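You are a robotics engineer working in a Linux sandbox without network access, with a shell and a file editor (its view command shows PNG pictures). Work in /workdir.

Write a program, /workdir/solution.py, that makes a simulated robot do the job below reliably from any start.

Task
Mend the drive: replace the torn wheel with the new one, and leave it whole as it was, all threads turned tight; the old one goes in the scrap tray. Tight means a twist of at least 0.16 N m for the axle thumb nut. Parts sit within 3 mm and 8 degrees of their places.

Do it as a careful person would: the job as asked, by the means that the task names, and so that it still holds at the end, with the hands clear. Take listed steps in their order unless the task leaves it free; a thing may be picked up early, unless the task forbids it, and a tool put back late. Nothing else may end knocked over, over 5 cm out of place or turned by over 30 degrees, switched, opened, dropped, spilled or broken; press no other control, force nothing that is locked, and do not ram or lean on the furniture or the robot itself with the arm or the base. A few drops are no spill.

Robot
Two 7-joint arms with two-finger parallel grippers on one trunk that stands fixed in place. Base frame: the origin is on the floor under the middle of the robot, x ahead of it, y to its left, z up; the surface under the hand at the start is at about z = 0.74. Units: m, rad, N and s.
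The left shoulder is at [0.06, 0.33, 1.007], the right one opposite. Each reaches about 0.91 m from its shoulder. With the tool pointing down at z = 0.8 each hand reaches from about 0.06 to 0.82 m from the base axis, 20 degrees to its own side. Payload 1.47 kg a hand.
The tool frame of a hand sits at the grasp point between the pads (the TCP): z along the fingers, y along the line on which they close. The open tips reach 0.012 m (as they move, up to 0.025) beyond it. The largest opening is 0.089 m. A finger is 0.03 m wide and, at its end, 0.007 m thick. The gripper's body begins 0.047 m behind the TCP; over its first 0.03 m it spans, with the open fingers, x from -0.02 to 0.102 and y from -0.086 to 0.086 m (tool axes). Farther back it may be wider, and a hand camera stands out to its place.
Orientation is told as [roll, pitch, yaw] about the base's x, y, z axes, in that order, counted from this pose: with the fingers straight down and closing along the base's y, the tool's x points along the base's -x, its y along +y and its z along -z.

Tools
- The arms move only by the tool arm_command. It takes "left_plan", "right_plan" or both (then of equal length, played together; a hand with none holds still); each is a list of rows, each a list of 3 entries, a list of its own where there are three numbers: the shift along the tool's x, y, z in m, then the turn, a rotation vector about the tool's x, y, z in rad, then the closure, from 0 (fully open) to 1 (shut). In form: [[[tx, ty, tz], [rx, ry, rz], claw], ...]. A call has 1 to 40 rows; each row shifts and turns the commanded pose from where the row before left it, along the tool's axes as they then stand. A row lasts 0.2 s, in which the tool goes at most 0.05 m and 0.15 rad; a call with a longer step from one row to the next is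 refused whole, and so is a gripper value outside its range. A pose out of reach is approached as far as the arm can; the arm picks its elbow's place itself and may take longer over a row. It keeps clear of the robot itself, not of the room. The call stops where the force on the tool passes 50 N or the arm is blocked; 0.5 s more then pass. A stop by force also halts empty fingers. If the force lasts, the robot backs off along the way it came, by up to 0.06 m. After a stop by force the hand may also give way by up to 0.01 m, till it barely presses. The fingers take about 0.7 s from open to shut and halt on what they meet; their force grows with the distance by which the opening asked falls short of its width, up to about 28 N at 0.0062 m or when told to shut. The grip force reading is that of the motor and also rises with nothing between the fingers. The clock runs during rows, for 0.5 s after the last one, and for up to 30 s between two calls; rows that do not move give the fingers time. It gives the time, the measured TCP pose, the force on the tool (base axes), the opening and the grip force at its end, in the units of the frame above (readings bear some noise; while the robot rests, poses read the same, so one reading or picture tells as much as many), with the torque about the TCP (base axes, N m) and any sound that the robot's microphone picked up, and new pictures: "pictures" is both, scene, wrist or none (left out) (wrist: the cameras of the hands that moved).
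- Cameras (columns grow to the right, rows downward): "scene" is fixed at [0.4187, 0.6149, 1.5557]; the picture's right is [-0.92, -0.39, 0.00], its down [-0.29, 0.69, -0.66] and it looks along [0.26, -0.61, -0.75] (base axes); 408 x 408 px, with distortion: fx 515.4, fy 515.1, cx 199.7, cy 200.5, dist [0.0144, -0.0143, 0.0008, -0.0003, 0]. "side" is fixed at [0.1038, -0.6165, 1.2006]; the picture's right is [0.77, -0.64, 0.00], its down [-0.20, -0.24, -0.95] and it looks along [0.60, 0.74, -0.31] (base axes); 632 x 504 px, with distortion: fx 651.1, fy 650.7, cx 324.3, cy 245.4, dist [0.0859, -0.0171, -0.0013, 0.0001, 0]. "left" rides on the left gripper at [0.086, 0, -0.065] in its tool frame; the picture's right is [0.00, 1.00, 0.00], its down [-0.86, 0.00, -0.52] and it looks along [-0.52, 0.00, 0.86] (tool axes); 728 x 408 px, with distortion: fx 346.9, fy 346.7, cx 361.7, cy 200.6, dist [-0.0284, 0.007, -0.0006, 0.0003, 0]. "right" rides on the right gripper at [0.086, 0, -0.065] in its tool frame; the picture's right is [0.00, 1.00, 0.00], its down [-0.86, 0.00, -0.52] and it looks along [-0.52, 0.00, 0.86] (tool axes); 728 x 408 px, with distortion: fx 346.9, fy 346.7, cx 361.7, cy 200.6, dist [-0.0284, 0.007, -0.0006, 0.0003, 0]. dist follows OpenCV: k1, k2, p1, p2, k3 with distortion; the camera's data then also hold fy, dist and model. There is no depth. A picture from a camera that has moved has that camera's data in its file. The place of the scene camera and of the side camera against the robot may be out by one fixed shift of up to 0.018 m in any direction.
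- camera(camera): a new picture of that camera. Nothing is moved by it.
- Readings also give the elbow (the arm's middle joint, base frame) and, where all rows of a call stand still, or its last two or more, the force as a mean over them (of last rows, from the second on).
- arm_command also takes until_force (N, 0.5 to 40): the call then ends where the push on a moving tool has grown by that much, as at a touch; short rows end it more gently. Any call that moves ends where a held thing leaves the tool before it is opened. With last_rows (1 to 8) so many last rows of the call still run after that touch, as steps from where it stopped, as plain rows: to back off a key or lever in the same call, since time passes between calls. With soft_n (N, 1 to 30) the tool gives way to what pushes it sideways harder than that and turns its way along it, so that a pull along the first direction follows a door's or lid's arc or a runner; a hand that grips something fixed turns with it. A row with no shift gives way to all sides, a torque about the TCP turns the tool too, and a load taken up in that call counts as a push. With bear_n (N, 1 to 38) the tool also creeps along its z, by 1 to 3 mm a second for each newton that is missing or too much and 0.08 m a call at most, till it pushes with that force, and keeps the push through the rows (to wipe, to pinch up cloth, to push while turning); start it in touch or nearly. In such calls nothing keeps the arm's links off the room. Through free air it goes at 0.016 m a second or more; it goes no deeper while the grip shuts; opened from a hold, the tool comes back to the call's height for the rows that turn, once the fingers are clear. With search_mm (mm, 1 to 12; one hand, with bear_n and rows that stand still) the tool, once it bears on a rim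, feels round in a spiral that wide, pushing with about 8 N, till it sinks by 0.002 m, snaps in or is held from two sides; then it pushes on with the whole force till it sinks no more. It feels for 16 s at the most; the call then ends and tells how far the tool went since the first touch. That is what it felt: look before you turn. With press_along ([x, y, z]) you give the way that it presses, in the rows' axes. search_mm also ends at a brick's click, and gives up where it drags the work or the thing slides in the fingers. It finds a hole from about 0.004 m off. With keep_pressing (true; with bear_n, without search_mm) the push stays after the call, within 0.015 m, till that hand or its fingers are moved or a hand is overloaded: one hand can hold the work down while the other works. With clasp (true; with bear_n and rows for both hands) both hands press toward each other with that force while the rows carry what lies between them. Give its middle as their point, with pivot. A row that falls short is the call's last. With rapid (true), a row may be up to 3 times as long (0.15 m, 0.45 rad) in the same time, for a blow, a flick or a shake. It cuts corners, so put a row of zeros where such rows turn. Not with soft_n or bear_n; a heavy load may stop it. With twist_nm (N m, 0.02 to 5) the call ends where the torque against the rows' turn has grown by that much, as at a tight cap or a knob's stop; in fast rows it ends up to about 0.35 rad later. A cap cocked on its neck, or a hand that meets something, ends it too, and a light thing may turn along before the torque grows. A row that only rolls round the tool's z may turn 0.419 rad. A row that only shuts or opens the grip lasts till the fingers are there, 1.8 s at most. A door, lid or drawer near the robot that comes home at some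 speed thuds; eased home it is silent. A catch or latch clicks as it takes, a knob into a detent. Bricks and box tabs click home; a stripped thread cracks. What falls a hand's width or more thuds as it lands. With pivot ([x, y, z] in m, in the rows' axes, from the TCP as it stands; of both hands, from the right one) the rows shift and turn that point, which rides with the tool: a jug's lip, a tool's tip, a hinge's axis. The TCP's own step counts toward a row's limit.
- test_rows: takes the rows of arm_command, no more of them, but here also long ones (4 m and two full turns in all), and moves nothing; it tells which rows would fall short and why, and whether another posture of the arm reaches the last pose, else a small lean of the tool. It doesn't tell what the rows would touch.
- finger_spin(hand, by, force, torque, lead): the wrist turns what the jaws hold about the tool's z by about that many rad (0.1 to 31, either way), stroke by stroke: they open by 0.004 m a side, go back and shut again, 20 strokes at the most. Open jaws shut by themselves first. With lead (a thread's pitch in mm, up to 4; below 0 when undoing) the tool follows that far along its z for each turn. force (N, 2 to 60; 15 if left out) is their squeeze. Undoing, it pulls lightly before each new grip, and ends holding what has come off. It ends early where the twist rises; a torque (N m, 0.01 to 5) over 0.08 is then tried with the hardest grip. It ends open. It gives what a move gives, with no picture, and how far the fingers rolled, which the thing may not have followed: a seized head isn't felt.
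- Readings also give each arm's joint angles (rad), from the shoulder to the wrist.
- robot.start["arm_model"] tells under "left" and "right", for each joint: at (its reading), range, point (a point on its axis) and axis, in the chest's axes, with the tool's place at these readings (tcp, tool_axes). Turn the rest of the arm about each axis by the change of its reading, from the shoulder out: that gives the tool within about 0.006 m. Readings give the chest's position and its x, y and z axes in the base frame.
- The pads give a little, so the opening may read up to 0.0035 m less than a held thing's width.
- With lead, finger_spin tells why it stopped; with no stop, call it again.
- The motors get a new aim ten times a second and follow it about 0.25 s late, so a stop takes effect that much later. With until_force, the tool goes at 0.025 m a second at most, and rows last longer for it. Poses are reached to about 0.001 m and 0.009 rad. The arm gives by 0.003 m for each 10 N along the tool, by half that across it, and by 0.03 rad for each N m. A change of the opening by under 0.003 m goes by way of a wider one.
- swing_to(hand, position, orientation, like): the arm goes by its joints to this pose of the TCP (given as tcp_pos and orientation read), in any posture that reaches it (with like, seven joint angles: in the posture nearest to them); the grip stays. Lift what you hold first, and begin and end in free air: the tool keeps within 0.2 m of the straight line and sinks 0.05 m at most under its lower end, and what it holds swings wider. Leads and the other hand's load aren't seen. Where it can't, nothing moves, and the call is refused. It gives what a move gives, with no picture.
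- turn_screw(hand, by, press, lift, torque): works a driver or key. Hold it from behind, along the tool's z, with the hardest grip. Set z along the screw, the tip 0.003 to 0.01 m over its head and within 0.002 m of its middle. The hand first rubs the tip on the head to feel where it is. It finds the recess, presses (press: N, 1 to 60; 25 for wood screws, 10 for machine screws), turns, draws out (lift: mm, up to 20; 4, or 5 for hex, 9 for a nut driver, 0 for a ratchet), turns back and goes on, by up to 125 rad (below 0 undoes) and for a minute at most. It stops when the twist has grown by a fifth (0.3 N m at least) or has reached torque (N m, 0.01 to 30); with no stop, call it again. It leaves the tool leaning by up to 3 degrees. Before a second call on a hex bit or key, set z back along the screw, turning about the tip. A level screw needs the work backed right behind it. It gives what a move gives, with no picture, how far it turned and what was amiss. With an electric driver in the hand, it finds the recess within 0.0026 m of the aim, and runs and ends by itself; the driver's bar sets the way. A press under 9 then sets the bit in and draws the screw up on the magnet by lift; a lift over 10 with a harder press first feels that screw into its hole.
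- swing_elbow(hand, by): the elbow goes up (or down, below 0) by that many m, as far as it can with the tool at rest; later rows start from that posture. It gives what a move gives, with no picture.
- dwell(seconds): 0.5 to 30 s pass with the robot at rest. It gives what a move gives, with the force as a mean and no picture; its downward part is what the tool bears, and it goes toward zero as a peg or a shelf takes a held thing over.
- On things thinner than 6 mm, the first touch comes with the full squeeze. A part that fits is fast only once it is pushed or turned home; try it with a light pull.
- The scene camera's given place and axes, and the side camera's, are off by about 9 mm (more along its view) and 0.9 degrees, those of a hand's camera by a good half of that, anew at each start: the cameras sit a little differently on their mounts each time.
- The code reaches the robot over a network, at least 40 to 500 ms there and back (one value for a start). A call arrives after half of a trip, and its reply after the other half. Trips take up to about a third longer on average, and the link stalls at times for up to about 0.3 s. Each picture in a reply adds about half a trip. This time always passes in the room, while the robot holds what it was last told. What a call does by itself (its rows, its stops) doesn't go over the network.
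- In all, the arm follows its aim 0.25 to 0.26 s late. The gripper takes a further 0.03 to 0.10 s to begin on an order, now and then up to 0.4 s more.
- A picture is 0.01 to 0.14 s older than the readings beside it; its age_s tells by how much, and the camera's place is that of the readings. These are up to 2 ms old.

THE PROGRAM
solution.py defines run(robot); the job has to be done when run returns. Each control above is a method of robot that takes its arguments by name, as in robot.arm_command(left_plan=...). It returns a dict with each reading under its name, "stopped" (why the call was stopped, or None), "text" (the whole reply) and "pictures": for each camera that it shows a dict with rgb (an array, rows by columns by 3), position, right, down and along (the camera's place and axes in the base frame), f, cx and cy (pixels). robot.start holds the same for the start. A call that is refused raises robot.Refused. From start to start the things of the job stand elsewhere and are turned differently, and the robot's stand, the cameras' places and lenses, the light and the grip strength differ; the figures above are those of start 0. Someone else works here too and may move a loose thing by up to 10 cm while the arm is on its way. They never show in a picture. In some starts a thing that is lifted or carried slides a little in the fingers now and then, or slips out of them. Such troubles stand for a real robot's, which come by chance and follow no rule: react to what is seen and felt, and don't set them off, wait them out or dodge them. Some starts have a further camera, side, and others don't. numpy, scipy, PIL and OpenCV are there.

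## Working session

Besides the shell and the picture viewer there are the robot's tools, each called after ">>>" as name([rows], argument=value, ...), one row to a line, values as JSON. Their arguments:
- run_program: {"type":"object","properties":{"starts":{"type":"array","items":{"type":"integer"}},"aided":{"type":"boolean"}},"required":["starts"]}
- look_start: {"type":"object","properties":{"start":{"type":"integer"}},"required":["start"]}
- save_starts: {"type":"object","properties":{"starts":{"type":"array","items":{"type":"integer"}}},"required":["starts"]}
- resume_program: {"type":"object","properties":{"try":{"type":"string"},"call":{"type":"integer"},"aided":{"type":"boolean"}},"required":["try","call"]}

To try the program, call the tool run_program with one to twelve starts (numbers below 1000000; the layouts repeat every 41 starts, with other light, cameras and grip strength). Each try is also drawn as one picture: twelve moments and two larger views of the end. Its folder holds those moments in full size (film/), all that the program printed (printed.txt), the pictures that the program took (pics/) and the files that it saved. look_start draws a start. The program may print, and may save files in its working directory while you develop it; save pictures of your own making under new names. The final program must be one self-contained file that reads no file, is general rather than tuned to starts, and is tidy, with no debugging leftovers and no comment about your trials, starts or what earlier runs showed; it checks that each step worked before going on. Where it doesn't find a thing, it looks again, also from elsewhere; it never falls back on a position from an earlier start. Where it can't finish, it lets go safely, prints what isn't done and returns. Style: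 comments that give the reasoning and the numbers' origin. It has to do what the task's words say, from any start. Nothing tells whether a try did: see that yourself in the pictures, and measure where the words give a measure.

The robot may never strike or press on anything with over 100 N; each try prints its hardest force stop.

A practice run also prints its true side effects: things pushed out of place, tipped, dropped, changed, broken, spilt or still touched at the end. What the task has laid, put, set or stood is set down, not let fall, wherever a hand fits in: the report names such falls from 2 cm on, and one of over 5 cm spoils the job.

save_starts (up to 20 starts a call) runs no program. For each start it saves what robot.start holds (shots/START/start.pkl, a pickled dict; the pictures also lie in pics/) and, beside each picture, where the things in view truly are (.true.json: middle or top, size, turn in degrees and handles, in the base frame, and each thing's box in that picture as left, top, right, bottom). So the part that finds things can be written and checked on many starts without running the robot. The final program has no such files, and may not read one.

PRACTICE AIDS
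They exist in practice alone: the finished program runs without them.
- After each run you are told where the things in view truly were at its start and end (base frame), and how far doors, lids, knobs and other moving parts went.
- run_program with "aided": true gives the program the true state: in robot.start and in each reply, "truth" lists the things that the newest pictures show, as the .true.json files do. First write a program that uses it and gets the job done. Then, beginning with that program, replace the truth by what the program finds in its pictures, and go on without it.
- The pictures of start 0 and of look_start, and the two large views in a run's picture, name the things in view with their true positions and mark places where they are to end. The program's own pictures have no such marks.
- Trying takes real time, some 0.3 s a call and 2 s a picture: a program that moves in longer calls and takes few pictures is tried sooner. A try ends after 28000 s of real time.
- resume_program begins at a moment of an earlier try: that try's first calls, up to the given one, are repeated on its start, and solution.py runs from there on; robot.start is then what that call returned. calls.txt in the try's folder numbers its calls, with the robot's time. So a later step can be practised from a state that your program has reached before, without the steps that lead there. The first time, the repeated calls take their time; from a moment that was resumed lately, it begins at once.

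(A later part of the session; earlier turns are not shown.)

```bash
cd /workdir/dev; cat head.py p1_motion.py p2_view.py
```

```text
import itertools

import cv2
import numpy as np
from scipy.optimize import least_squares
from scipy.spatial.transform import Rotation

UP = np.array([0.0, 0.0, 1.0])
TOOL_DOWN = np.diag([-1.0, 1.0, -1.0])   # the tool's axes at orientation [0, 0, 0]

# The arm, from robot.start["arm_model"]: upper arm 0.298 m and forearm 0.351 m, of which 2 mm
# stay unused so that the elbow is never quite straight; the last axis stands 0.076 m out from
# the wrist, and the TCP lies 0.247 m along it.
WRIST_REACH, WRIST_OFFSET, WRIST_TO_TCP = 0.647, 0.076, 0.247
# The last joint ends where the camera points back at the shoulder. "Twist" is the hand's turn
# from there; 0.5 rad at both ends allows for the joint's dead zone and the elbow's swing.
TWIST_MIN, TWIST_MAX = 0.5, 2 * np.pi - 0.5
OPENING_MAX = 0.089
CRUISE = 0.92   # at this height of the TCP a held wheel passes 0.018 m over the nut


class Trouble(Exception):
    """A step did not work and cannot be mended where it was noticed."""


class Setback(Trouble):
    """A try failed and another may work; `lost` is a part that has to be found again first."""

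    def __init__(self, message, lost=None):
        super().__init__(message)
        self.lost = lost


def vec(xy, z):
    return np.array([xy[0], xy[1], z], float)


def wrap(angle, period=2 * np.pi):
    return (angle + period / 2) % period - period / 2


def apart(a, b):
    """The level distance between two places."""
    return float(np.hypot(a[0] - b[0], a[1] - b[1]))


def unit(vectors):
    return vectors / np.maximum(np.linalg.norm(vectors, axis=-1, keepdims=True), 1e-9)


def turn(rotvec):
    return Rotation.from_rotvec(np.reshape(rotvec, (-1, 3))).as_matrix().reshape(*np.shape(rotvec), 3)


def lean_of(axis):
    """The shortest rotation vector that takes the vertical to this axis."""
    return unit(np.cross(UP, axis)) * np.arccos(np.clip(axis[..., 2:], -1, 1))


def tip_length(opening):
    """How far the fingertips reach beyond the TCP; they swing on arcs (felt on the table)."""
    return np.interp(opening, [0.0, 0.03, 0.046, 0.055, 0.07, 0.089],
                     [0.025, 0.025, 0.0236, 0.0221, 0.0189, 0.0126])


class Pose:
    """A place and an attitude, or a whole array of them.

    The attitude is a matrix, or a turn about the vertical and then a lean about a level line."""

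    def __init__(self, p, yaw=0.0, lean=(0.0, 0.0, 0.0), R=None):
        if R is None:
            R = turn(lean) @ turn(np.multiply.outer(yaw, UP))
        shape = np.broadcast_shapes(np.shape(p)[:-1], R.shape[:-2])
        self.p = np.broadcast_to(np.asarray(p, float), (*shape, 3))
        self.R = np.broadcast_to(R, (*shape, 3, 3))

    def __getitem__(self, which):
        return Pose(self.p[which], R=self.R[which])

    def __matmul__(self, other):
        return Pose(self.p + (self.R @ other.p[..., None])[..., 0], R=self.R @ other.R)

    def inverse(self):
        return Pose(-(self.p[..., None, :] @ self.R)[..., 0, :], R=np.swapaxes(self.R, -1, -2))

    def place(self, points):
        turned = points @ np.swapaxes(self.R, -1, -2)
        return turned + (self.p if points.ndim == 1 else self.p[..., None, :])

    def moved(self, shift):
        return Pose(self.p + shift, R=self.R)

    def at_height(self, z):
        return Pose(vec(self.p, z), R=self.R)

    def turned(self, angle):
        """Turned about its own axis."""
        return self @ Pose(np.zeros(3), angle)

    @property
    def axis(self):
        return self.R[..., 2]

    @property
    def yaw(self):
        return np.arctan2(self.R[..., 1, 0] - self.R[..., 0, 1], self.R[..., 0, 0] + self.R[..., 1, 1])

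    @property
    def own_lean(self):
        return turn(-UP * self.yaw) @ lean_of(self.axis)

    @property
    def tilt(self):
        return np.arccos(np.clip(self.axis[..., 2], -1, 1))


class Hand:
    """One arm. Its poses have z up along the tool's back, so that Pose(p) points straight down."""

    def __init__(self, robot, side):
        self.robot, self.side = robot, side
        self.sign = 1.0 if side == "left" else -1.0
        start = robot.start
        self.shoulder = (np.array(start["chest position"]) + np.array(start["chest axes"]).T
                         @ np.array(start["arm_model"][side]["point"][0]))
        self.reply = start
        self.closure = 0.0
        self.mount = np.zeros(6)   # the camera's shift and turn on its mount, in its own axes
        self.part, self.hold = None, None   # what it holds, and that part's pose in the hand
        self.home = self.posed(np.array([0.50, self.sign * 0.50, 1.0]), 0.8)

    def read(self, name):
        return self.reply[f"{self.side}_{name}"]

    @property
    def opening(self):
        return self.read("gripper_width")

    @property
    def pose(self):
        return Pose(self.read("tcp_pos"),
                    R=Rotation.from_euler("xyz", self.read("orientation")).as_matrix())

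    @property
    def part_pose(self):
        return self.pose @ self.hold

    def bringing(self, goal, height):
        """The hand's pose that has the held part at the goal, with its foot at this height."""
        return goal.at_height(height) @ self.hold.inverse()

    def bearing(self, p):
        return np.arctan2(p[..., 1] - self.shoulder[1], p[..., 0] - self.shoulder[0])

    def twist_of(self, pose):
        return (self.sign * (pose.yaw - self.bearing(pose.p))) % (2 * np.pi)

    @property
    def twist(self):
        """Near the last joint's end only its reading tells on which side of it the hand is."""
        joint = self.read("joint angles")[6] + np.pi
        return joint + wrap(self.twist_of(self.pose) - joint)

    def posed(self, p, twist, outward=0.0):
        """The pose at p with this twist, the fingers leaning away from the shoulder."""
        bearing = self.bearing(p)
        return Pose(p, bearing + self.sign * twist,
                    outward * np.array([np.sin(bearing), -np.cos(bearing), 0.0]))

    def spare_reach(self, pose):
        flange = pose.p + WRIST_TO_TCP * pose.axis - self.shoulder
        along = np.sum(flange * pose.axis, -1)
        across = np.linalg.norm(np.cross(flange, pose.axis), axis=-1)
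        return WRIST_REACH - np.hypot(along, across - WRIST_OFFSET)

    def reaches(self, pose):
        return self.spare_reach(pose) >= 0 and TWIST_MIN <= self.twist_of(pose) <= TWIST_MAX

    def over(self, pose, height=CRUISE):
        """The pose lifted to a height, and drawn toward the shoulder if the reach demands it."""
        pose = pose.at_height(max(height, pose.p[2]))
        back = vec(self.shoulder - pose.p, 0.0) / apart(self.shoulder, pose.p)
        while self.spare_reach(pose) < 0.002:
            pose = pose.moved(0.002 * back)
        return pose

    def command(self, rows, **options):
        """Plays rows in calls of 40; returns why they were stopped, or None."""
        for first in range(0, len(rows), 40):
            self.reply = self.robot.arm_command(**{f"{self.side}_plan": rows[first:first + 40]},
                                                **options)
            if self.reply["stopped"]:
                break
        # The opening reads up to 0.0035 m less than a held part's width.
        if self.part and self.opening < self.part.grip_width - 0.006:
            part, self.part = self.part, None
            self.work_fingers(part.grip_width)   # they may have shut on the stud
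            raise Setback(f"the {part.name} slipped out of the fingers", part)
        return self.reply["stopped"]

    def rows_through(self, goals, step):
        """Rows from the measured pose through the goals, never across the last joint's end."""
        last, twist, rows = self.pose, self.twist, []
        for goal in goals:
            origin, goal_twist = last, self.twist_of(goal)
            if abs(wrap(goal_twist - twist)) < 0.2:
                goal_twist = twist + wrap(goal_twist - twist)
            swing = (abs(goal_twist - twist) + np.linalg.norm(goal.own_lean - origin.own_lean)
                     + 1.5 * abs(wrap(self.bearing(goal.p) - self.bearing(origin.p))))
            count = int(np.ceil(max(np.linalg.norm(goal.p - origin.p) / step, swing / 0.14, 1)))
            for s in np.arange(1, count + 1) / count:
                p = origin.p + s * (goal.p - origin.p)
                yaw = self.bearing(p) + self.sign * (twist + s * (goal_twist - twist))
                # The lean turns with the hand, so that a part held aslant stays level.
                lean = origin.own_lean + s * (goal.own_lean - origin.own_lean)
                nxt = Pose(p, yaw, turn(UP * yaw) @ lean)
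                axes = last.R @ TOOL_DOWN
                rotvec = Rotation.from_matrix(axes.T @ nxt.R @ TOOL_DOWN).as_rotvec()
                rows.append([(axes.T @ (nxt.p - last.p)).tolist(), rotvec.tolist(), self.closure])
                last = nxt
            twist = goal_twist
        return rows

    def still_rows(self, count):
        return [[[0.0, 0.0, 0.0], [0.0, 0.0, 0.0], self.closure]] * count

    def move(self, *goals, step=0.03, within=0.015):
        """A move through free air; the rows of rest at its end let the arm come to a stand."""
        stopped = self.command(self.rows_through(goals, step) + self.still_rows(2))
        if stopped or np.linalg.norm(self.pose.p - goals[-1].p) > within:
            raise Setback(f"the {self.side} arm did not get through ({stopped or 'it fell short'})")

    def feel(self, goal, force):
        """A slow move that ends at a touch; tells whether there was one."""
        return bool(self.command(self.rows_through([goal], 0.004), until_force=force))

    def settle(self, goal):
        """Moves there and takes out the millimetre or so that the arm leaves."""
        for _ in range(2):
            miss = self.pose.inverse() @ goal
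            if np.linalg.norm(miss.p) > 0.001 or max(miss.tilt, abs(miss.yaw)) > 0.012:
                self.move(goal, step=0.01)

    def rise(self):
        if self.pose.p[2] < CRUISE - 0.01:
            self.move(self.over(self.pose), step=0.02)

    def travel(self, goal):
        """Goes to a pose by way of the cruising height."""
        if abs(self.read("joint angles")[2]) > 1.5:
            self.retire()
        if apart(self.pose.p, goal.p) > 0.005 or abs(wrap(self.pose.yaw - goal.yaw)) > 0.1:
            self.rise()
            if goal.p[2] < CRUISE:
                self.move(self.over(goal))
        self.move(goal, step=0.03 if goal.p[2] >= CRUISE else 0.02)

    def retire(self):
        """Goes out of the other arm's way, and into a posture far from the joints' ends.

        Rows near the trunk can leave the upper arm rolled over, which later costs reach."""
        self.rise()
        if self.pose.p[2] < self.home.p[2] - 0.02:
            self.move(self.home)
        posture = [-self.sign * self.bearing(self.home.p), 0.3, 0.0, 1.7, 0.0, 1.15,
                   self.twist_of(self.home) - np.pi]
        if np.abs(np.array(self.read("joint angles")) - posture).max() > 0.7:
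            try:
                self.reply = self.robot.swing_to(hand=self.side, position=self.home.p.tolist(),
                                                 orientation=[0.0, 0.0, self.home.yaw], like=posture)
            except self.robot.Refused:
                pass
        if apart(self.pose.p, self.home.p) > 0.02:
            self.move(self.home)

    def set_opening(self, opening):
        """Sets the opening that the next rows ask for."""
        self.closure = float(np.clip(1 - opening / OPENING_MAX, 0, 1))

    def work_fingers(self, opening):
        self.set_opening(opening)
        self.command(self.still_rows(2))

    def look(self):
        self.command(self.still_rows(1), pictures="wrist")
        return View(self.reply["pictures"][self.side], self)


def ramp(value, low, high):
    return np.clip((value - low) / (high - low), 0, 1)


def sample(image, pixels):
    """The image's values at an array of (column, row) places; 0 outside the picture."""
    flat = pixels.reshape(-1, 2).astype(np.float32)
    rows = np.resize(flat, (len(flat) // 1024 + 1, 1024, 2))   # remap takes short rows only
    values = cv2.remap(image, rows, None, cv2.INTER_LINEAR).reshape(-1, *image.shape[2:])
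    return values[:len(flat)].reshape(*pixels.shape[:-1], *image.shape[2:])


def colour_maps(rgb):
    """How much each pixel looks like each paint (0 to 1), and the picture with its cast removed.

    The green mat fills most of every picture, so it serves as the reference: the channels are
    scaled till it has its usual colour. Hues (degrees) are then about 3 for the nut, 20 for
    the torn wheel, 48 for the tray (60 if overexposed), 130 for the mat and 220 for the disc."""
    def hsv(image):
        return cv2.split(cv2.cvtColor(cv2.GaussianBlur(image, (0, 0), 0.8) / 255, cv2.COLOR_RGB2HSV))

    def hue_near(middle, sure, limit):
        return 1 - ramp(np.abs(wrap(hue - middle, 360)), sure, limit)

    hue, sat, value = hsv(rgb)
    mat = (hue > 80) & (hue < 170) & (sat > 0.14) & (value > 0.15)
    if mat.mean() > 0.03:
        rgb = rgb * (np.float32([76, 102, 80]) / np.median(rgb[mat], axis=0))
        hue, sat, value = hsv(rgb)
    lit = ramp(value, 0.05, 0.10)
    maps = {"green": hue_near(132, 32, 45) * ramp(sat, 0.11, 0.18) * lit,
            "red": hue_near(0, 9, 14) * ramp(sat, 0.35, 0.50) * lit,
            "brown": hue_near(23, 11, 16) * ramp(sat, 0.22, 0.35) * lit,
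            "yellow": hue_near(52, 12, 17) * ramp(sat, 0.50, 0.65) * ramp(value, 0.2, 0.3),
            "blue": hue_near(222, 18, 28) * ramp(sat, 0.35, 0.50) * lit,
            "grey": (1 - ramp(sat, 0.13, 0.20)) * ramp(value, 0.12, 0.18)}
    return maps, rgb


class View:
    """One picture with its camera; a hand's camera is corrected by that hand's mount."""

    def __init__(self, picture, hand=None):
        self.colour, self.rgb = colour_maps(picture["rgb"].astype(np.float32))
        self.size = np.array(self.rgb.shape[1::-1])
        self.given_place = np.array(picture["position"], float)
        axes = np.array([picture["right"], picture["down"], picture["along"]], float).T
        self.given_axes = Rotation.from_matrix(axes).as_matrix()
        self.focal = np.array([picture["f"], picture.get("fy", picture["f"])])
        self.centre = np.array([picture["cx"], picture["cy"]])
        self.dist = np.array(picture.get("dist", np.zeros(5)), float)
        self.hand = hand
        self.hand_pose, self.opening = (hand.pose, hand.opening) if hand else (None, None)
        self.set_mount(hand.mount if hand else np.zeros(6))
        self.unhidden = np.ones(self.rgb.shape[:2], np.float32)
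        for box in finger_boxes(self.opening) if hand else ():
            corners = self.hand_pose.place(np.array(list(itertools.product(*zip(*box)))))
            cv2.fillConvexPoly(self.unhidden, cv2.convexHull(np.int32(self.project(corners))), 0.0)
        if hand and hand.part:
            self.unhidden *= 1 - self.colour[hand.part.colour]

    def set_mount(self, mount):
        self.eye = self.given_place + self.given_axes @ mount[:3]
        self.axes = self.given_axes @ turn(mount[3:])

    def project(self, points):
        q = (points - self.eye) @ self.axes
        depth = np.maximum(q[..., 2], 1e-3)
        # Far outside the picture the lens formula folds back, so such points are held there.
        x, y = np.clip(q[..., 0] / depth, -1.6, 1.6), np.clip(q[..., 1] / depth, -1.6, 1.6)
        k1, k2, p1, p2, k3 = self.dist
        r2 = x * x + y * y
        radial = 1 + r2 * (k1 + r2 * (k2 + r2 * k3))
        u = x * radial + 2 * p1 * x * y + p2 * (r2 + 2 * x * x)
        v = y * radial + p1 * (r2 + 2 * y * y) + 2 * p2 * x * y
        return np.stack([u, v], -1) * self.focal + self.centre

    def paint(self, colour, points):
        return sample(self.colour[colour], self.project(points))

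    def sees(self, points):
        """Which points lie in the picture and not behind this hand's fingers."""
        pixels = self.project(points)
        seen = np.all((pixels > 3) & (pixels < self.size - 4), axis=-1)
        if self.hand:
            into_hand = self.hand_pose.inverse()
            eye = into_hand.place(self.eye)
            ray = into_hand.place(points) - eye
            ray[np.abs(ray) < 1e-9] = 1e-9
            for low, high in finger_boxes(self.opening):
                a, b = (low - eye) / ray, (high - eye) / ray
                enter, leave = np.minimum(a, b).max(-1), np.maximum(a, b).min(-1)
                seen &= (enter > leave) | (enter > 0.99) | (leave < 0)
        return seen


def finger_boxes(opening):
    """Two boxes round each finger, in the hand's axes: the 7 mm blade and the thicker root."""
    tip, inner = -tip_length(opening), opening / 2
    boxes = []
    for thickness, z in ((0.008, tip - 0.001), (0.022, tip + 0.017)):
        boxes.append((np.array([-0.016, inner, z]), np.array([0.016, inner + thickness, 0.06])))
        boxes.append((np.array([-0.016, -inner - thickness, z]), np.array([0.016, -inner, 0.06])))
    return boxes
```

```bash
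cd /workdir/dev; cat p3_model.py
```

```text
def circle(radius, z, count, phase=0.0):
    """Points on a level circle, with the unit vectors along it and outward from it."""
    angle = phase + np.arange(count) * 2 * np.pi / count
    out = np.c_[np.cos(angle), np.sin(angle), np.zeros(count)]
    return radius * out + z * UP, np.cross(UP, out), out


def polygon(sides, apothem, z, offsets):
    """Like circle(), for points at these offsets from the middle of each side of a polygon."""
    middles, along, out = circle(apothem, z, sides)
    return (np.concatenate([middles + offset * along for offset in offsets]),
            np.tile(along, (len(offsets), 1)), np.tile(out, (len(offsets), 1)))


class Marks:
    """Spots on a part, in its own axes, at which a picture shows an edge.

    Each has the direction of its edge and a direction across it that points off the part. A
    mark with a half width is the middle of a narrow face, and both edges of that face count.
    Beyond an `outer` mark the part's colour ends."""
    fields = ("points", "along", "across", "half", "outer")

    def __init__(self, points, along, across, half=0.0, outer=False):
        self.points = points
        self.along, self.across = (np.broadcast_to(a, points.shape) for a in (along, across))
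        self.half, self.outer = (np.broadcast_to(a, len(points)) for a in (half, outer))

    def __getitem__(self, which):
        return Marks(*(getattr(self, name)[which] for name in self.fields))

    def __add__(self, other):
        return Marks(*(np.concatenate([getattr(self, name), getattr(other, name)])
                       for name in self.fields))

    def mirrored(self, height):
        flip = np.array([1.0, 1.0, -1.0])
        return Marks(self.points * flip + height * UP, self.along * flip, self.across * flip,
                     self.half, self.outer)


def radii_along(points, eye, low, high):
    """How near to and far from the z axis the sight lines pass between two heights.

    Lines that do not pass between these heights get no range (near > far)."""
    ray = eye - points
    rise = np.where(np.abs(ray[:, 2]) < 1e-9, 1e-9, ray[:, 2])
    a, b = np.sort(np.clip((np.array([[low], [high]]) - points[:, 2]) / rise, 0, 1), axis=0)
    closest = -np.sum(points[:, :2] * ray[:, :2], 1) / np.maximum(np.sum(ray[:, :2] ** 2, 1), 1e-12)
    near, first, last = (np.linalg.norm(points[:, :2] + s[:, None] * ray[:, :2], axis=1)
                         for s in (np.clip(closest, a, b), a, b))
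    passes = b - a > 1e-3
    return np.where(passes, near, np.inf), np.where(passes, np.maximum(first, last), 0.0)


def cylinder_outline(radius, low, high, eye):
    """The marks on a cylinder's outline as seen from the eye."""
    rim, along, out = circle(radius, 0.0, 3 * int(1000 * radius))
    facing = np.sum(out * (eye - rim), 1) > 0
    marks = (Marks(rim + high * UP, along, out + UP, outer=True)[facing != (eye[2] > high)]
             + Marks(rim + low * UP, along, out - UP, outer=True)[facing != (eye[2] < low)])
    flanks = facing != np.roll(facing, 1)
    for z in np.linspace(low, high, 4)[1:-1]:
        marks += Marks(rim + z * UP, UP, out, outer=True)[flanks]
    return marks


def shell(inner, outer, low, high):
    """Points no more than 2 mm apart on the faces of an upright ring."""
    def steps(first, last):
        return np.linspace(first, last, 2 + int((last - first) / 0.002))

    section = [*itertools.product(steps(inner, outer), (low, high)),
               *itertools.product((inner, outer), steps(low, high))]
    return np.concatenate([circle(r, z, 1 + int(r * np.pi / 0.001))[0] for r, z in section])


def slab(xs, ys, z):
    return np.array(list(itertools.product(xs, ys, [z])))


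class Part:
    """A round part. Its origin is the middle of its foot and its z axis is the axle's.

    `rings` describe it for a coarse search: (colour, height, inner radius, outer radius)."""
    period = None      # the turn after which it looks the same, if its turn matters
    two_sided = True   # either side may be up

    def __init__(self, name, colour, radius, height, waist=0.0):
        self.name, self.colour, self.radius, self.height = name, colour, radius, height
        self.waist = waist   # where the full width begins
        self.middle = (waist + height) / 2 * UP
        self.overturned = Pose(height * UP, R=np.diag([1.0, -1.0, -1.0]))
        self.rings = [(colour, 0.03, 0.0, radius)]


class Puck(Part):
    """The disc, or the nut, which has a narrower boss under its knurled ring."""

    def __init__(self, name, colour, radius, height, bore, waist=0.0, boss=0.0):
        super().__init__(name, colour, radius, height, waist)
        self.boss, self.two_sided, self.grip_width = boss, not boss, 2 * radius
        self.rims = (radius,)
        self.surface = shell(bore, radius, 0.0, height)
        points, along, out = circle(bore, height, 12)
        self.bore = Marks(points, along, -out)

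    def marks(self, eye):
        marks = cylinder_outline(self.radius, self.waist, self.height, eye)
        if self.boss:
            # Where ring and boss overlap in the picture, neither has an outline.
            boss = cylinder_outline(self.boss, 0.0, self.waist, eye)
            marks = (marks[radii_along(2 * marks.points - eye, eye, 0.0, self.waist)[0] > self.boss]
                     + boss[~self.hides(2 * boss.points - eye, eye)])
        if abs(unit(eye - self.middle)[2]) > 0.3:
            marks += self.bore if eye[2] > 0 else self.bore.mirrored(self.height)
        return marks

    def hides(self, points, eye):
        return radii_along(points, eye, self.waist, self.height)[0] < self.radius + 0.001


class Wheel(Part):
    """A rim with 18 lugs, 6 sunken spokes, and a hub whose hexagonal bore has a flat at each."""
    period, grip_width = np.pi / 3, 0.031
    hub_radius, rim_radius, spoke_top = 0.0158, 0.0523, 0.021
    rims = (rim_radius, hub_radius)

    def __init__(self, name, colour):
        super().__init__(name, colour, 0.058, 0.034)
        self.surface = np.concatenate([
            shell(0.009, self.hub_radius, 0.0, self.height), shell(0.051, self.radius, 0.0, self.height),
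            shell(self.hub_radius, 0.051, self.height - self.spoke_top, self.spoke_top)])
        lugs, along, out = circle(0.056, self.height, 18, np.radians(10))
        self.face = (Marks(*circle(self.rim_radius, self.height, 36, np.radians(5)), 0.0014)
                     + Marks(lugs, out, along, 0.001) + Marks(*circle(self.hub_radius, self.height, 24)))
        flats, along, out = polygon(6, 0.00865, self.height, (-0.002, 0.002))
        self.face += Marks(flats, along, -out)
        self.spokes = Marks(*(np.concatenate(column) for column in zip(*(
            (points, out, along) for points, along, out in
            (circle(r, self.spoke_top, 6) for r in np.linspace(0.021, 0.047, 6))))), 0.0015)

    def marks(self, eye):
        face, spokes = self.face, self.spokes
        if eye[2] < self.height / 2:
            face, spokes = face.mirrored(self.height), spokes.mirrored(self.height)
        return face + spokes[~self.hides(spokes.points, eye)]

    def hides(self, points, eye):
        near, far = radii_along(points, eye, 0.0, self.height)
        return (near < self.hub_radius + 0.002) | ((near < self.radius) & (far > 0.049))


class Tray:
    """A square tray, with its origin and its `rings` as those of a part."""
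    name, colour, period, height = "scrap tray", "yellow", np.pi / 2, 0.025
    rings = [("yellow", 0.025, 0.0, 0.084), ("yellow", 0.0, 0.0, 0.084),
             ("not yellow", 0.012, 0.125, 0.14)]

    def __init__(self):
        across = np.linspace(-0.085, 0.085, 90)
        self.surface = np.concatenate([slab(across, across, 0.004), *(
            polygon(4, side, self.height, across)[0] for side in (0.081, 0.083, 0.085))])

    def marks(self, eye):
        """The outline as seen from the eye: the brim's far edges, the foot's near edges."""
        top, along, out = polygon(4, 0.085, self.height, np.linspace(-0.065, 0.065, 12))
        facing = np.sum(out * (eye - top), 1) > 0
        return Marks(top - np.outer(facing, self.height * UP), along, out, outer=True)

    def hides(self, points, eye):
        return np.zeros(len(points), bool)


NUT = Puck("nut", "red", 0.0157, 0.016, bore=0.0043, waist=0.0047, boss=0.0088)
DISC = Puck("disc", "blue", 0.0229, 0.012, bore=0.006)
OLD_WHEEL, NEW_WHEEL = Wheel("torn wheel", "brown"), Wheel("new wheel", "grey")
# Much else is grey too, so the new wheel is told by its rim and hub with the mat all round.
NEW_WHEEL.rings = [("grey", 0.034, 0.0503, 0.0543), ("grey", 0.034, 0.010, 0.015),
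                   ("green", 0.017, 0.072, 0.082)]
TRAY = Tray()

# The height of each part's foot when it is home on the axle, and the drive's look from afar.
TABLE, STUD_TOP = 0.740, 0.852
SEAT = {OLD_WHEEL: 0.792, NEW_WHEEL: 0.792, DISC: 0.826, NUT: 0.838}
DRIVE_RINGS = [("red", 0.016, 0.005, 0.016), ("blue", 0.0, 0.017, 0.023), ("brown", -0.012, 0.050, 0.055)]

# How far a part may be from a guess: shifts along (m) and turns about (rad) x, y and z.
RESTING = (0.005, 0.005, 0.0002, 0.003, 0.003, 0.05)
ON_AXLE = (0.0003, 0.0003, 0.006, 0.01, 0.01, 0.05)
HELD = (0.003, 0.003, 0.004, 0.01, 0.01, 0.05)
LOOSE = (0.002, 0.002, 0.002, 0.05, 0.05, 0.05)
GOOD_FIT = 0.55   # a right pose fits to 0.7 and more, a wrong one to 0.4 at most


def visible_marks(view, part, pose, others=()):
    """The part's marks that neither the fingers nor the other (part, pose) pairs hide."""
    marks = part.marks(pose.inverse().place(view.eye))
    points = pose.place(marks.points)
    seen = view.sees(points)
    for other, where in others:
        back = where.inverse()
        seen &= ~other.hides(back.place(points), back.place(view.eye))
    return marks[seen]


def edge_geometry(view, pose, marks):
    """The marks' pixels, their unit normals off the part, and their half widths in pixels."""
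    step = 1e-4
    pixels = view.project(pose.place(marks.points))
    along = view.project(pose.place(marks.points + step * marks.along)) - pixels
    across = (view.project(pose.place(marks.points + step * marks.across)) - pixels) / step
    normals = np.c_[along[:, 1], -along[:, 0]] / np.maximum(np.hypot(*along.T), 1e-9)[:, None]
    scale = np.sum(normals * across, 1)
    return pixels, normals * np.where(scale < 0, -1, 1)[:, None], marks.half * np.abs(scale)


def find_edges(view, part, pose, marks, reach):
    """Looks across each mark, `reach` pixels each way, for the edge that belongs to it.

    Returns the edges' pixels, the normals and how clear each edge is (0 to 1)."""
    pixels, normals, half = edge_geometry(view, pose, marks)
    half = np.where(half > 0, np.maximum(half, 1.2), 0.0)   # blur widens the narrowest faces
    shifts = np.arange(-reach, reach + 0.01, 0.5)
    along = np.c_[-normals[:, 1], normals[:, 0]][:, None]

    def profile(image, offset):
        spots = pixels[:, None] + (shifts + np.reshape(offset, (-1, 1)))[..., None] * normals[:, None]
        return sum(sample(image, spots + k * along) for k in (-1.5, 0, 1.5)) / 3

    outer, inner = (profile(view.rgb, side * half + side) - profile(view.rgb, side * half - side)
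                    for side in (1, -1))
    strength = np.sqrt(np.linalg.norm(outer, axis=-1) * np.linalg.norm(inner, axis=-1))
    paint = view.colour[part.colour]
    belongs = np.where(marks.outer[:, None], profile(paint, -3.0) * (1 - profile(paint, 3.0)),
                       0.3 + 0.7 * profile(paint, np.where(half > 0, 0.0, -2.0)))
    # A narrow face differs from both its sides in the same way; a wide slope does not.
    belongs *= np.where((half[:, None] > 0) & (np.sum(outer * inner, -1) < 0), 0.25, 1.0)
    peak = np.zeros(strength.shape, bool)
    peak[:, 1:-1] = (strength[:, 1:-1] >= strength[:, :-2]) & (strength[:, 1:-1] > strength[:, 2:])
    # Grain makes slopes of about 4 grey levels, a real edge 15 and more.
    clear = peak * belongs * ramp(strength, 4, 16)
    best = np.argmax(clear * np.sqrt(strength) * np.exp(-0.5 * (shifts / reach) ** 2), axis=1)
    rows, best = np.arange(len(pixels)), np.clip(best, 1, len(shifts) - 2)
    before, at, after = (strength[rows, best + k] for k in (-1, 0, 1))
    fine = np.clip(0.25 * (after - before) / np.maximum(2 * at - before - after, 1e-6), -0.25, 0.25)
    return pixels + (shifts[best] + fine)[:, None] * normals, normals, clear[rows, best]


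def match(views, scene_of, spread, reaches, others=()):
    """Adjusts some numbers till the scene that they describe lies on the pictures' edges.

    scene_of(numbers) gives (part, pose) pairs from the lowest up, and `spread` tells how far
    each number may be expected to go. Returns the numbers and the share of the visible marks
    that ended within 1.2 pixels of a clear edge."""
    spread = np.array(spread, float)
    x = np.zeros(len(spread))
    for reach in reaches:
        scene, found = scene_of(x * spread), []
        for view in views:
            for index, (part, pose) in enumerate(scene):
                marks = visible_marks(view, part, pose, [*scene[index + 1:], *others])
                if len(marks.points):
                    found.append((view, index, marks, *find_edges(view, part, pose, marks, reach)))
        if sum(len(marks.points) for _, _, marks, *_ in found) < 10:
            return x * spread, 0.0
        clear = np.concatenate([entry[-1] for entry in found])

        def gaps(x):
            scene = scene_of(x * spread)
            return np.concatenate([
                np.sum((view.project(scene[index][1].place(marks.points)) - pixels) * normals, 1)
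                for view, index, marks, pixels, normals, _ in found])

        # Reweighted least squares: an edge that is off by many times reach / 5 hardly counts.
        for softness in (reach / 2, reach / 3, reach / 5, reach / 5):
            gap = gaps(x)
            slopes = np.stack([(gaps(x + 0.01 * e) - gap) / 0.01 for e in np.eye(len(x))], 1)
            weighted = slopes.T * clear / (1 + (gap / softness) ** 2)
            x = x - np.linalg.solve(weighted @ slopes + np.eye(len(x)), weighted @ gap + x)
    return x * spread, float(np.mean(clear * (np.abs(gaps(x)) < 1.2)))


def best_turn(views, part, pose, others=()):
    """The pose turned about its own axis to where the pictures show most of the part's edges."""
    def support(candidate):
        total = 0.0
        for view in views:
            marks = visible_marks(view, part, candidate, others)
            if len(marks.points):
                total += find_edges(view, part, candidate, marks, 3)[2].sum()
        return total

    turns = np.arange(-part.period / 2, part.period / 2, np.radians(2))
    return max((pose.turned(angle) for angle in turns), key=support)


def fit(views, part, guess, spread, others=()):
    """The part's pose near the guess, and how well it fits (see match)."""
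    def scene_of(numbers):
        return [(part, Pose(guess.p + numbers[:3], R=turn(numbers[3:]) @ guess.R))]

    numbers, share = match(views, scene_of, spread, (10, 5, 3, 2.5), others)
    return scene_of(numbers)[0][1], share


def ring_search(view, rings, foot, centre, half):
    """The places in a square about the centre at which the rings of colour show.

    The best comes first. A true place scores 0.5 to 1, and less only where much is hidden."""
    step = 0.001 if half < 0.1 else 0.002
    margin = int(max(ring[3] for ring in rings) / step) + 1
    cells = np.arange(-int(half / step) - margin, int(half / step) + margin + 1) * step
    grid = np.stack([*np.meshgrid(cells, cells), np.zeros((len(cells),) * 2)], -1) + vec(centre, foot)
    radii = np.hypot(*np.mgrid[-margin:margin + 1, -margin:margin + 1]) * step
    score = np.ones(grid.shape[:2], np.float32)
    for colour, height, inner, outer in rings:
        kernel = ((radii >= inner) & (radii <= outer)).astype(np.float32)
        kernel /= kernel.sum()
        pixels = view.project(grid + height * UP)
        seen = sample(view.unhidden, pixels)
        paint = sample(view.colour[colour.removeprefix("not ")], pixels)
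        paint = 1 - paint if colour.startswith("not ") else paint
        # What is hidden does not count against a ring as long as most of it is seen.
        share = cv2.filter2D(paint * seen, -1, kernel) / np.maximum(cv2.filter2D(seen, -1, kernel), 0.6)
        score *= np.clip(share, 0, 1)
    score, grid = (a[margin:-margin, margin:-margin] for a in (cv2.GaussianBlur(score, (0, 0), 0.7), grid))
    places = []
    while score.max() > 0.2:
        places.append(grid[np.unravel_index(np.argmax(score), score.shape)])
        score[np.linalg.norm(grid - places[-1], axis=-1) < 0.03] = 0
    return places


def spot(view, part, foot, centre, half, others=()):
    """The pose of a part that stands at the height `foot` in a square about the centre, or None."""
    for place in ring_search(view, part.rings, foot, centre, half)[:3]:
        pose = Pose(place)
        if isinstance(part, Wheel):
            pose, _ = fit([view], part, pose, [*RESTING[:5], 1e-5], others)
        if part.period:
            pose = best_turn([view], part, pose, others)
        pose, share = fit([view], part, pose, RESTING, others)
        if share > GOOD_FIT:
            return pose
    return None


def edge_distances(view, colour):
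    """For each of 8 directions: how far each pixel is from such an edge near that colour."""
    smooth = cv2.GaussianBlur(view.rgb, (0, 0), 1.0)
    dx, dy = cv2.Sobel(smooth, -1, 1, 0), cv2.Sobel(smooth, -1, 0, 1)
    # Sobel gives 8 times the slope: edges of 6 grey levels a pixel, and their tails down to 3.
    edges = cv2.Canny(np.int16(dx), np.int16(dy), 24, 48) > 0
    edges &= cv2.dilate(view.colour[colour] * view.unhidden, np.ones((5, 5))) > 0.4
    direction = np.arctan2(2 * np.sum(dx * dy, -1), np.sum(dx * dx - dy * dy, -1)) / 2 + np.pi / 2
    return np.stack([cv2.distanceTransform(
        np.uint8(~edges | (np.abs(wrap(direction - k * np.pi / 8, np.pi)) > 0.35)), cv2.DIST_L2, 3)
        for k in range(8)])


def rim_support(view, distances, part, middles, axes, slack):
    """For many poses: how many spots on the part's rims meet an edge, and how many are in sight.

    The face toward the eye counts wholly, the other one by the half of its rim that shows."""
    sight = view.eye - middles
    toward = axes * np.where(np.sum(axes * sight, 1, keepdims=True) < 0, -1, 1)
    side = unit(np.cross(toward, sight))
    half = (part.height - part.waist) / 2
    rims = np.array([circle(radius, z, 16)[0] for radius, z in
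                     [(part.rims[0], -half), *((radius, half) for radius in part.rims)]])
    counts = (rims[..., 2] > 0) | (rims[..., 0] > 0.001)
    points = rims.reshape(-1, 3) @ np.stack([np.cross(side, toward), side, toward], 1) + middles[:, None]
    pixels = view.project(points).reshape(-1, *rims.shape[:2], 2)
    run = (np.roll(pixels, 1, 2) - np.roll(pixels, -1, 2))[:, counts]
    pixels = pixels[:, counts]
    direction = np.rint(np.arctan2(run[..., 1], run[..., 0]) * 8 / np.pi).astype(int) % 8
    column, row = np.moveaxis(np.clip(np.rint(pixels), 0, view.size - 1).astype(int), -1, 0)
    seen = sample(view.unhidden, pixels)
    slack = slack * view.focal[0] / np.linalg.norm(sight, axis=1, keepdims=True)
    return np.mean(seen * np.maximum(1 - distances[direction, row, column] / slack, 0), 1), seen.mean(1)


def likely_rims(views, part, centre, half):
    """Middles and axes at which a part's rims may lie, the best first.

    Many random poses are drawn where the pictures show its colour; the better ones stay and
    take ever smaller random steps toward the edges."""
    random = np.random.default_rng(0)
    distances = [edge_distances(view, part.colour) for view in views]

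    def over_views(pairs):
        found, seen = np.sum(pairs, axis=0)
        return found / np.maximum(seen, 0.6 * len(views))

    def score(middles, axes, slack):
        return np.concatenate([over_views([
            rim_support(view, table, part, middles[k:k + 5000], axes[k:k + 5000], slack)
            for view, table in zip(views, distances)]) for k in range(0, len(axes), 5000)])

    def colour_at(view, points):
        blur = 0.5 * part.radius * view.focal[0] / np.linalg.norm(view.eye - vec(centre, TABLE))
        return [sample(cv2.GaussianBlur(image, (0, 0), blur), view.project(points))
                for image in (view.colour[part.colour] * view.unhidden, view.unhidden)]

    middles = random.uniform(vec(centre - half, TABLE), vec(centre + half, STUD_TOP + 0.015), (500000, 3))
    paint = over_views([colour_at(view, middles) for view in views])
    middles = random.choice(middles[paint >= 0.7 * min(paint.max(), 0.4)], int(5e6 * part.radius))
    axes = unit(random.normal(size=middles.shape))
    # No rim can be under the table.
    sunk = TABLE - middles[:, 2] + part.radius * np.hypot(*axes[:, :2].T) + 0.005 * np.abs(axes[:, 2])
    middles = middles + np.maximum(sunk, 0)[:, None] * UP
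    best = np.argsort(-score(middles, axes, 0.008))
    for keep, slack in ((4000, 0.008), (2000, 0.006), (1000, 0.004), (500, 0.003), (200, 0.002)):
        middles, axes = middles[best[:keep]], axes[best[:keep]]
        scores = score(middles, axes, slack)
        for _ in range(20000 // keep):
            steps = random.normal(size=(2, keep, 3)) * slack / 4
            tries = middles + steps[0], unit(axes + steps[1] / part.radius)
            better = (tried := score(*tries, slack)) > scores
            middles[better], axes[better], scores[better] = tries[0][better], tries[1][better], tried[better]
        best = np.argsort(-scores)
    return middles[best], axes[best]


def locate(views, part, centre, half, others=()):
    """The pose of a part that lies anyhow near the centre, from several views, and its fit."""
    middles, axes = likely_rims(views, part, centre, half)
    results = []
    while len(axes) and len(results) < 6:
        for axis in [axes[0] * np.sign(axes[0, 2])] if part.two_sided else [axes[0], -axes[0]]:
            pose = Pose(middles[0], lean=lean_of(axis)) @ Pose(-part.middle)
            if part.period:
                pose = best_turn(views, part, pose, others)
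            results.append(fit(views, part, pose, LOOSE, others))
        unlike = (np.linalg.norm(middles - middles[0], axis=1) > 0.005) | (np.abs(axes @ axes[0]) < 0.97)
        middles, axes = middles[unlike], axes[unlike]
    return max(results, key=lambda result: result[1])


def calibrate(views, axle, known):
    """Finds how a hand's camera sits on its mount from several views of the untouched drive.

    `axle` is the axle's place and the turn of its hexagon; unless `known`, it is found too.
    Returns the mount, the axle and how well the drive fits."""
    def apply(numbers):
        for view in views:
            view.set_mount(numbers[:6])
        return Pose(axle.p + vec(numbers[6:8], 0.0), axle.yaw + numbers[8])

    # First by the nut's middle alone, as edges are only found from a few pixels off.
    spread = np.array([0.006] * 3 + [0.01] * 3 + ([1e-4, 1e-4, 0.005] if known else [0.02, 0.02, 0.05]))
    apply(np.zeros(9))
    middles = [(view, view.project(place + NUT.height * UP)) for view in views
               for place in ring_search(view, DRIVE_RINGS, SEAT[NUT], axle.p, 0.06)[:1]]

    def misses(numbers):
        top = vec(apply(numbers).p, SEAT[NUT] + NUT.height)
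        return np.concatenate([*((view.project(top) - middle) / 2 for view, middle in middles),
                               numbers / spread])

    rough = least_squares(misses, np.zeros(9), loss="soft_l1", x_scale=spread).x
    if not known:
        wheel = apply(rough).at_height(SEAT[OLD_WHEEL])
        over = [(part, wheel.at_height(SEAT[part])) for part in (DISC, NUT)]
        rough[8] = best_turn(views, OLD_WHEEL, wheel, over).yaw - axle.yaw

    def scene_of(numbers):
        middle = apply(rough + numbers)
        return [(part, middle.at_height(SEAT[part])) for part in (OLD_WHEEL, DISC, NUT)]

    numbers, share = match(views, scene_of, spread, (8, 5, 3, 2.5))
    return (rough + numbers)[:6], apply(rough + numbers), share
```

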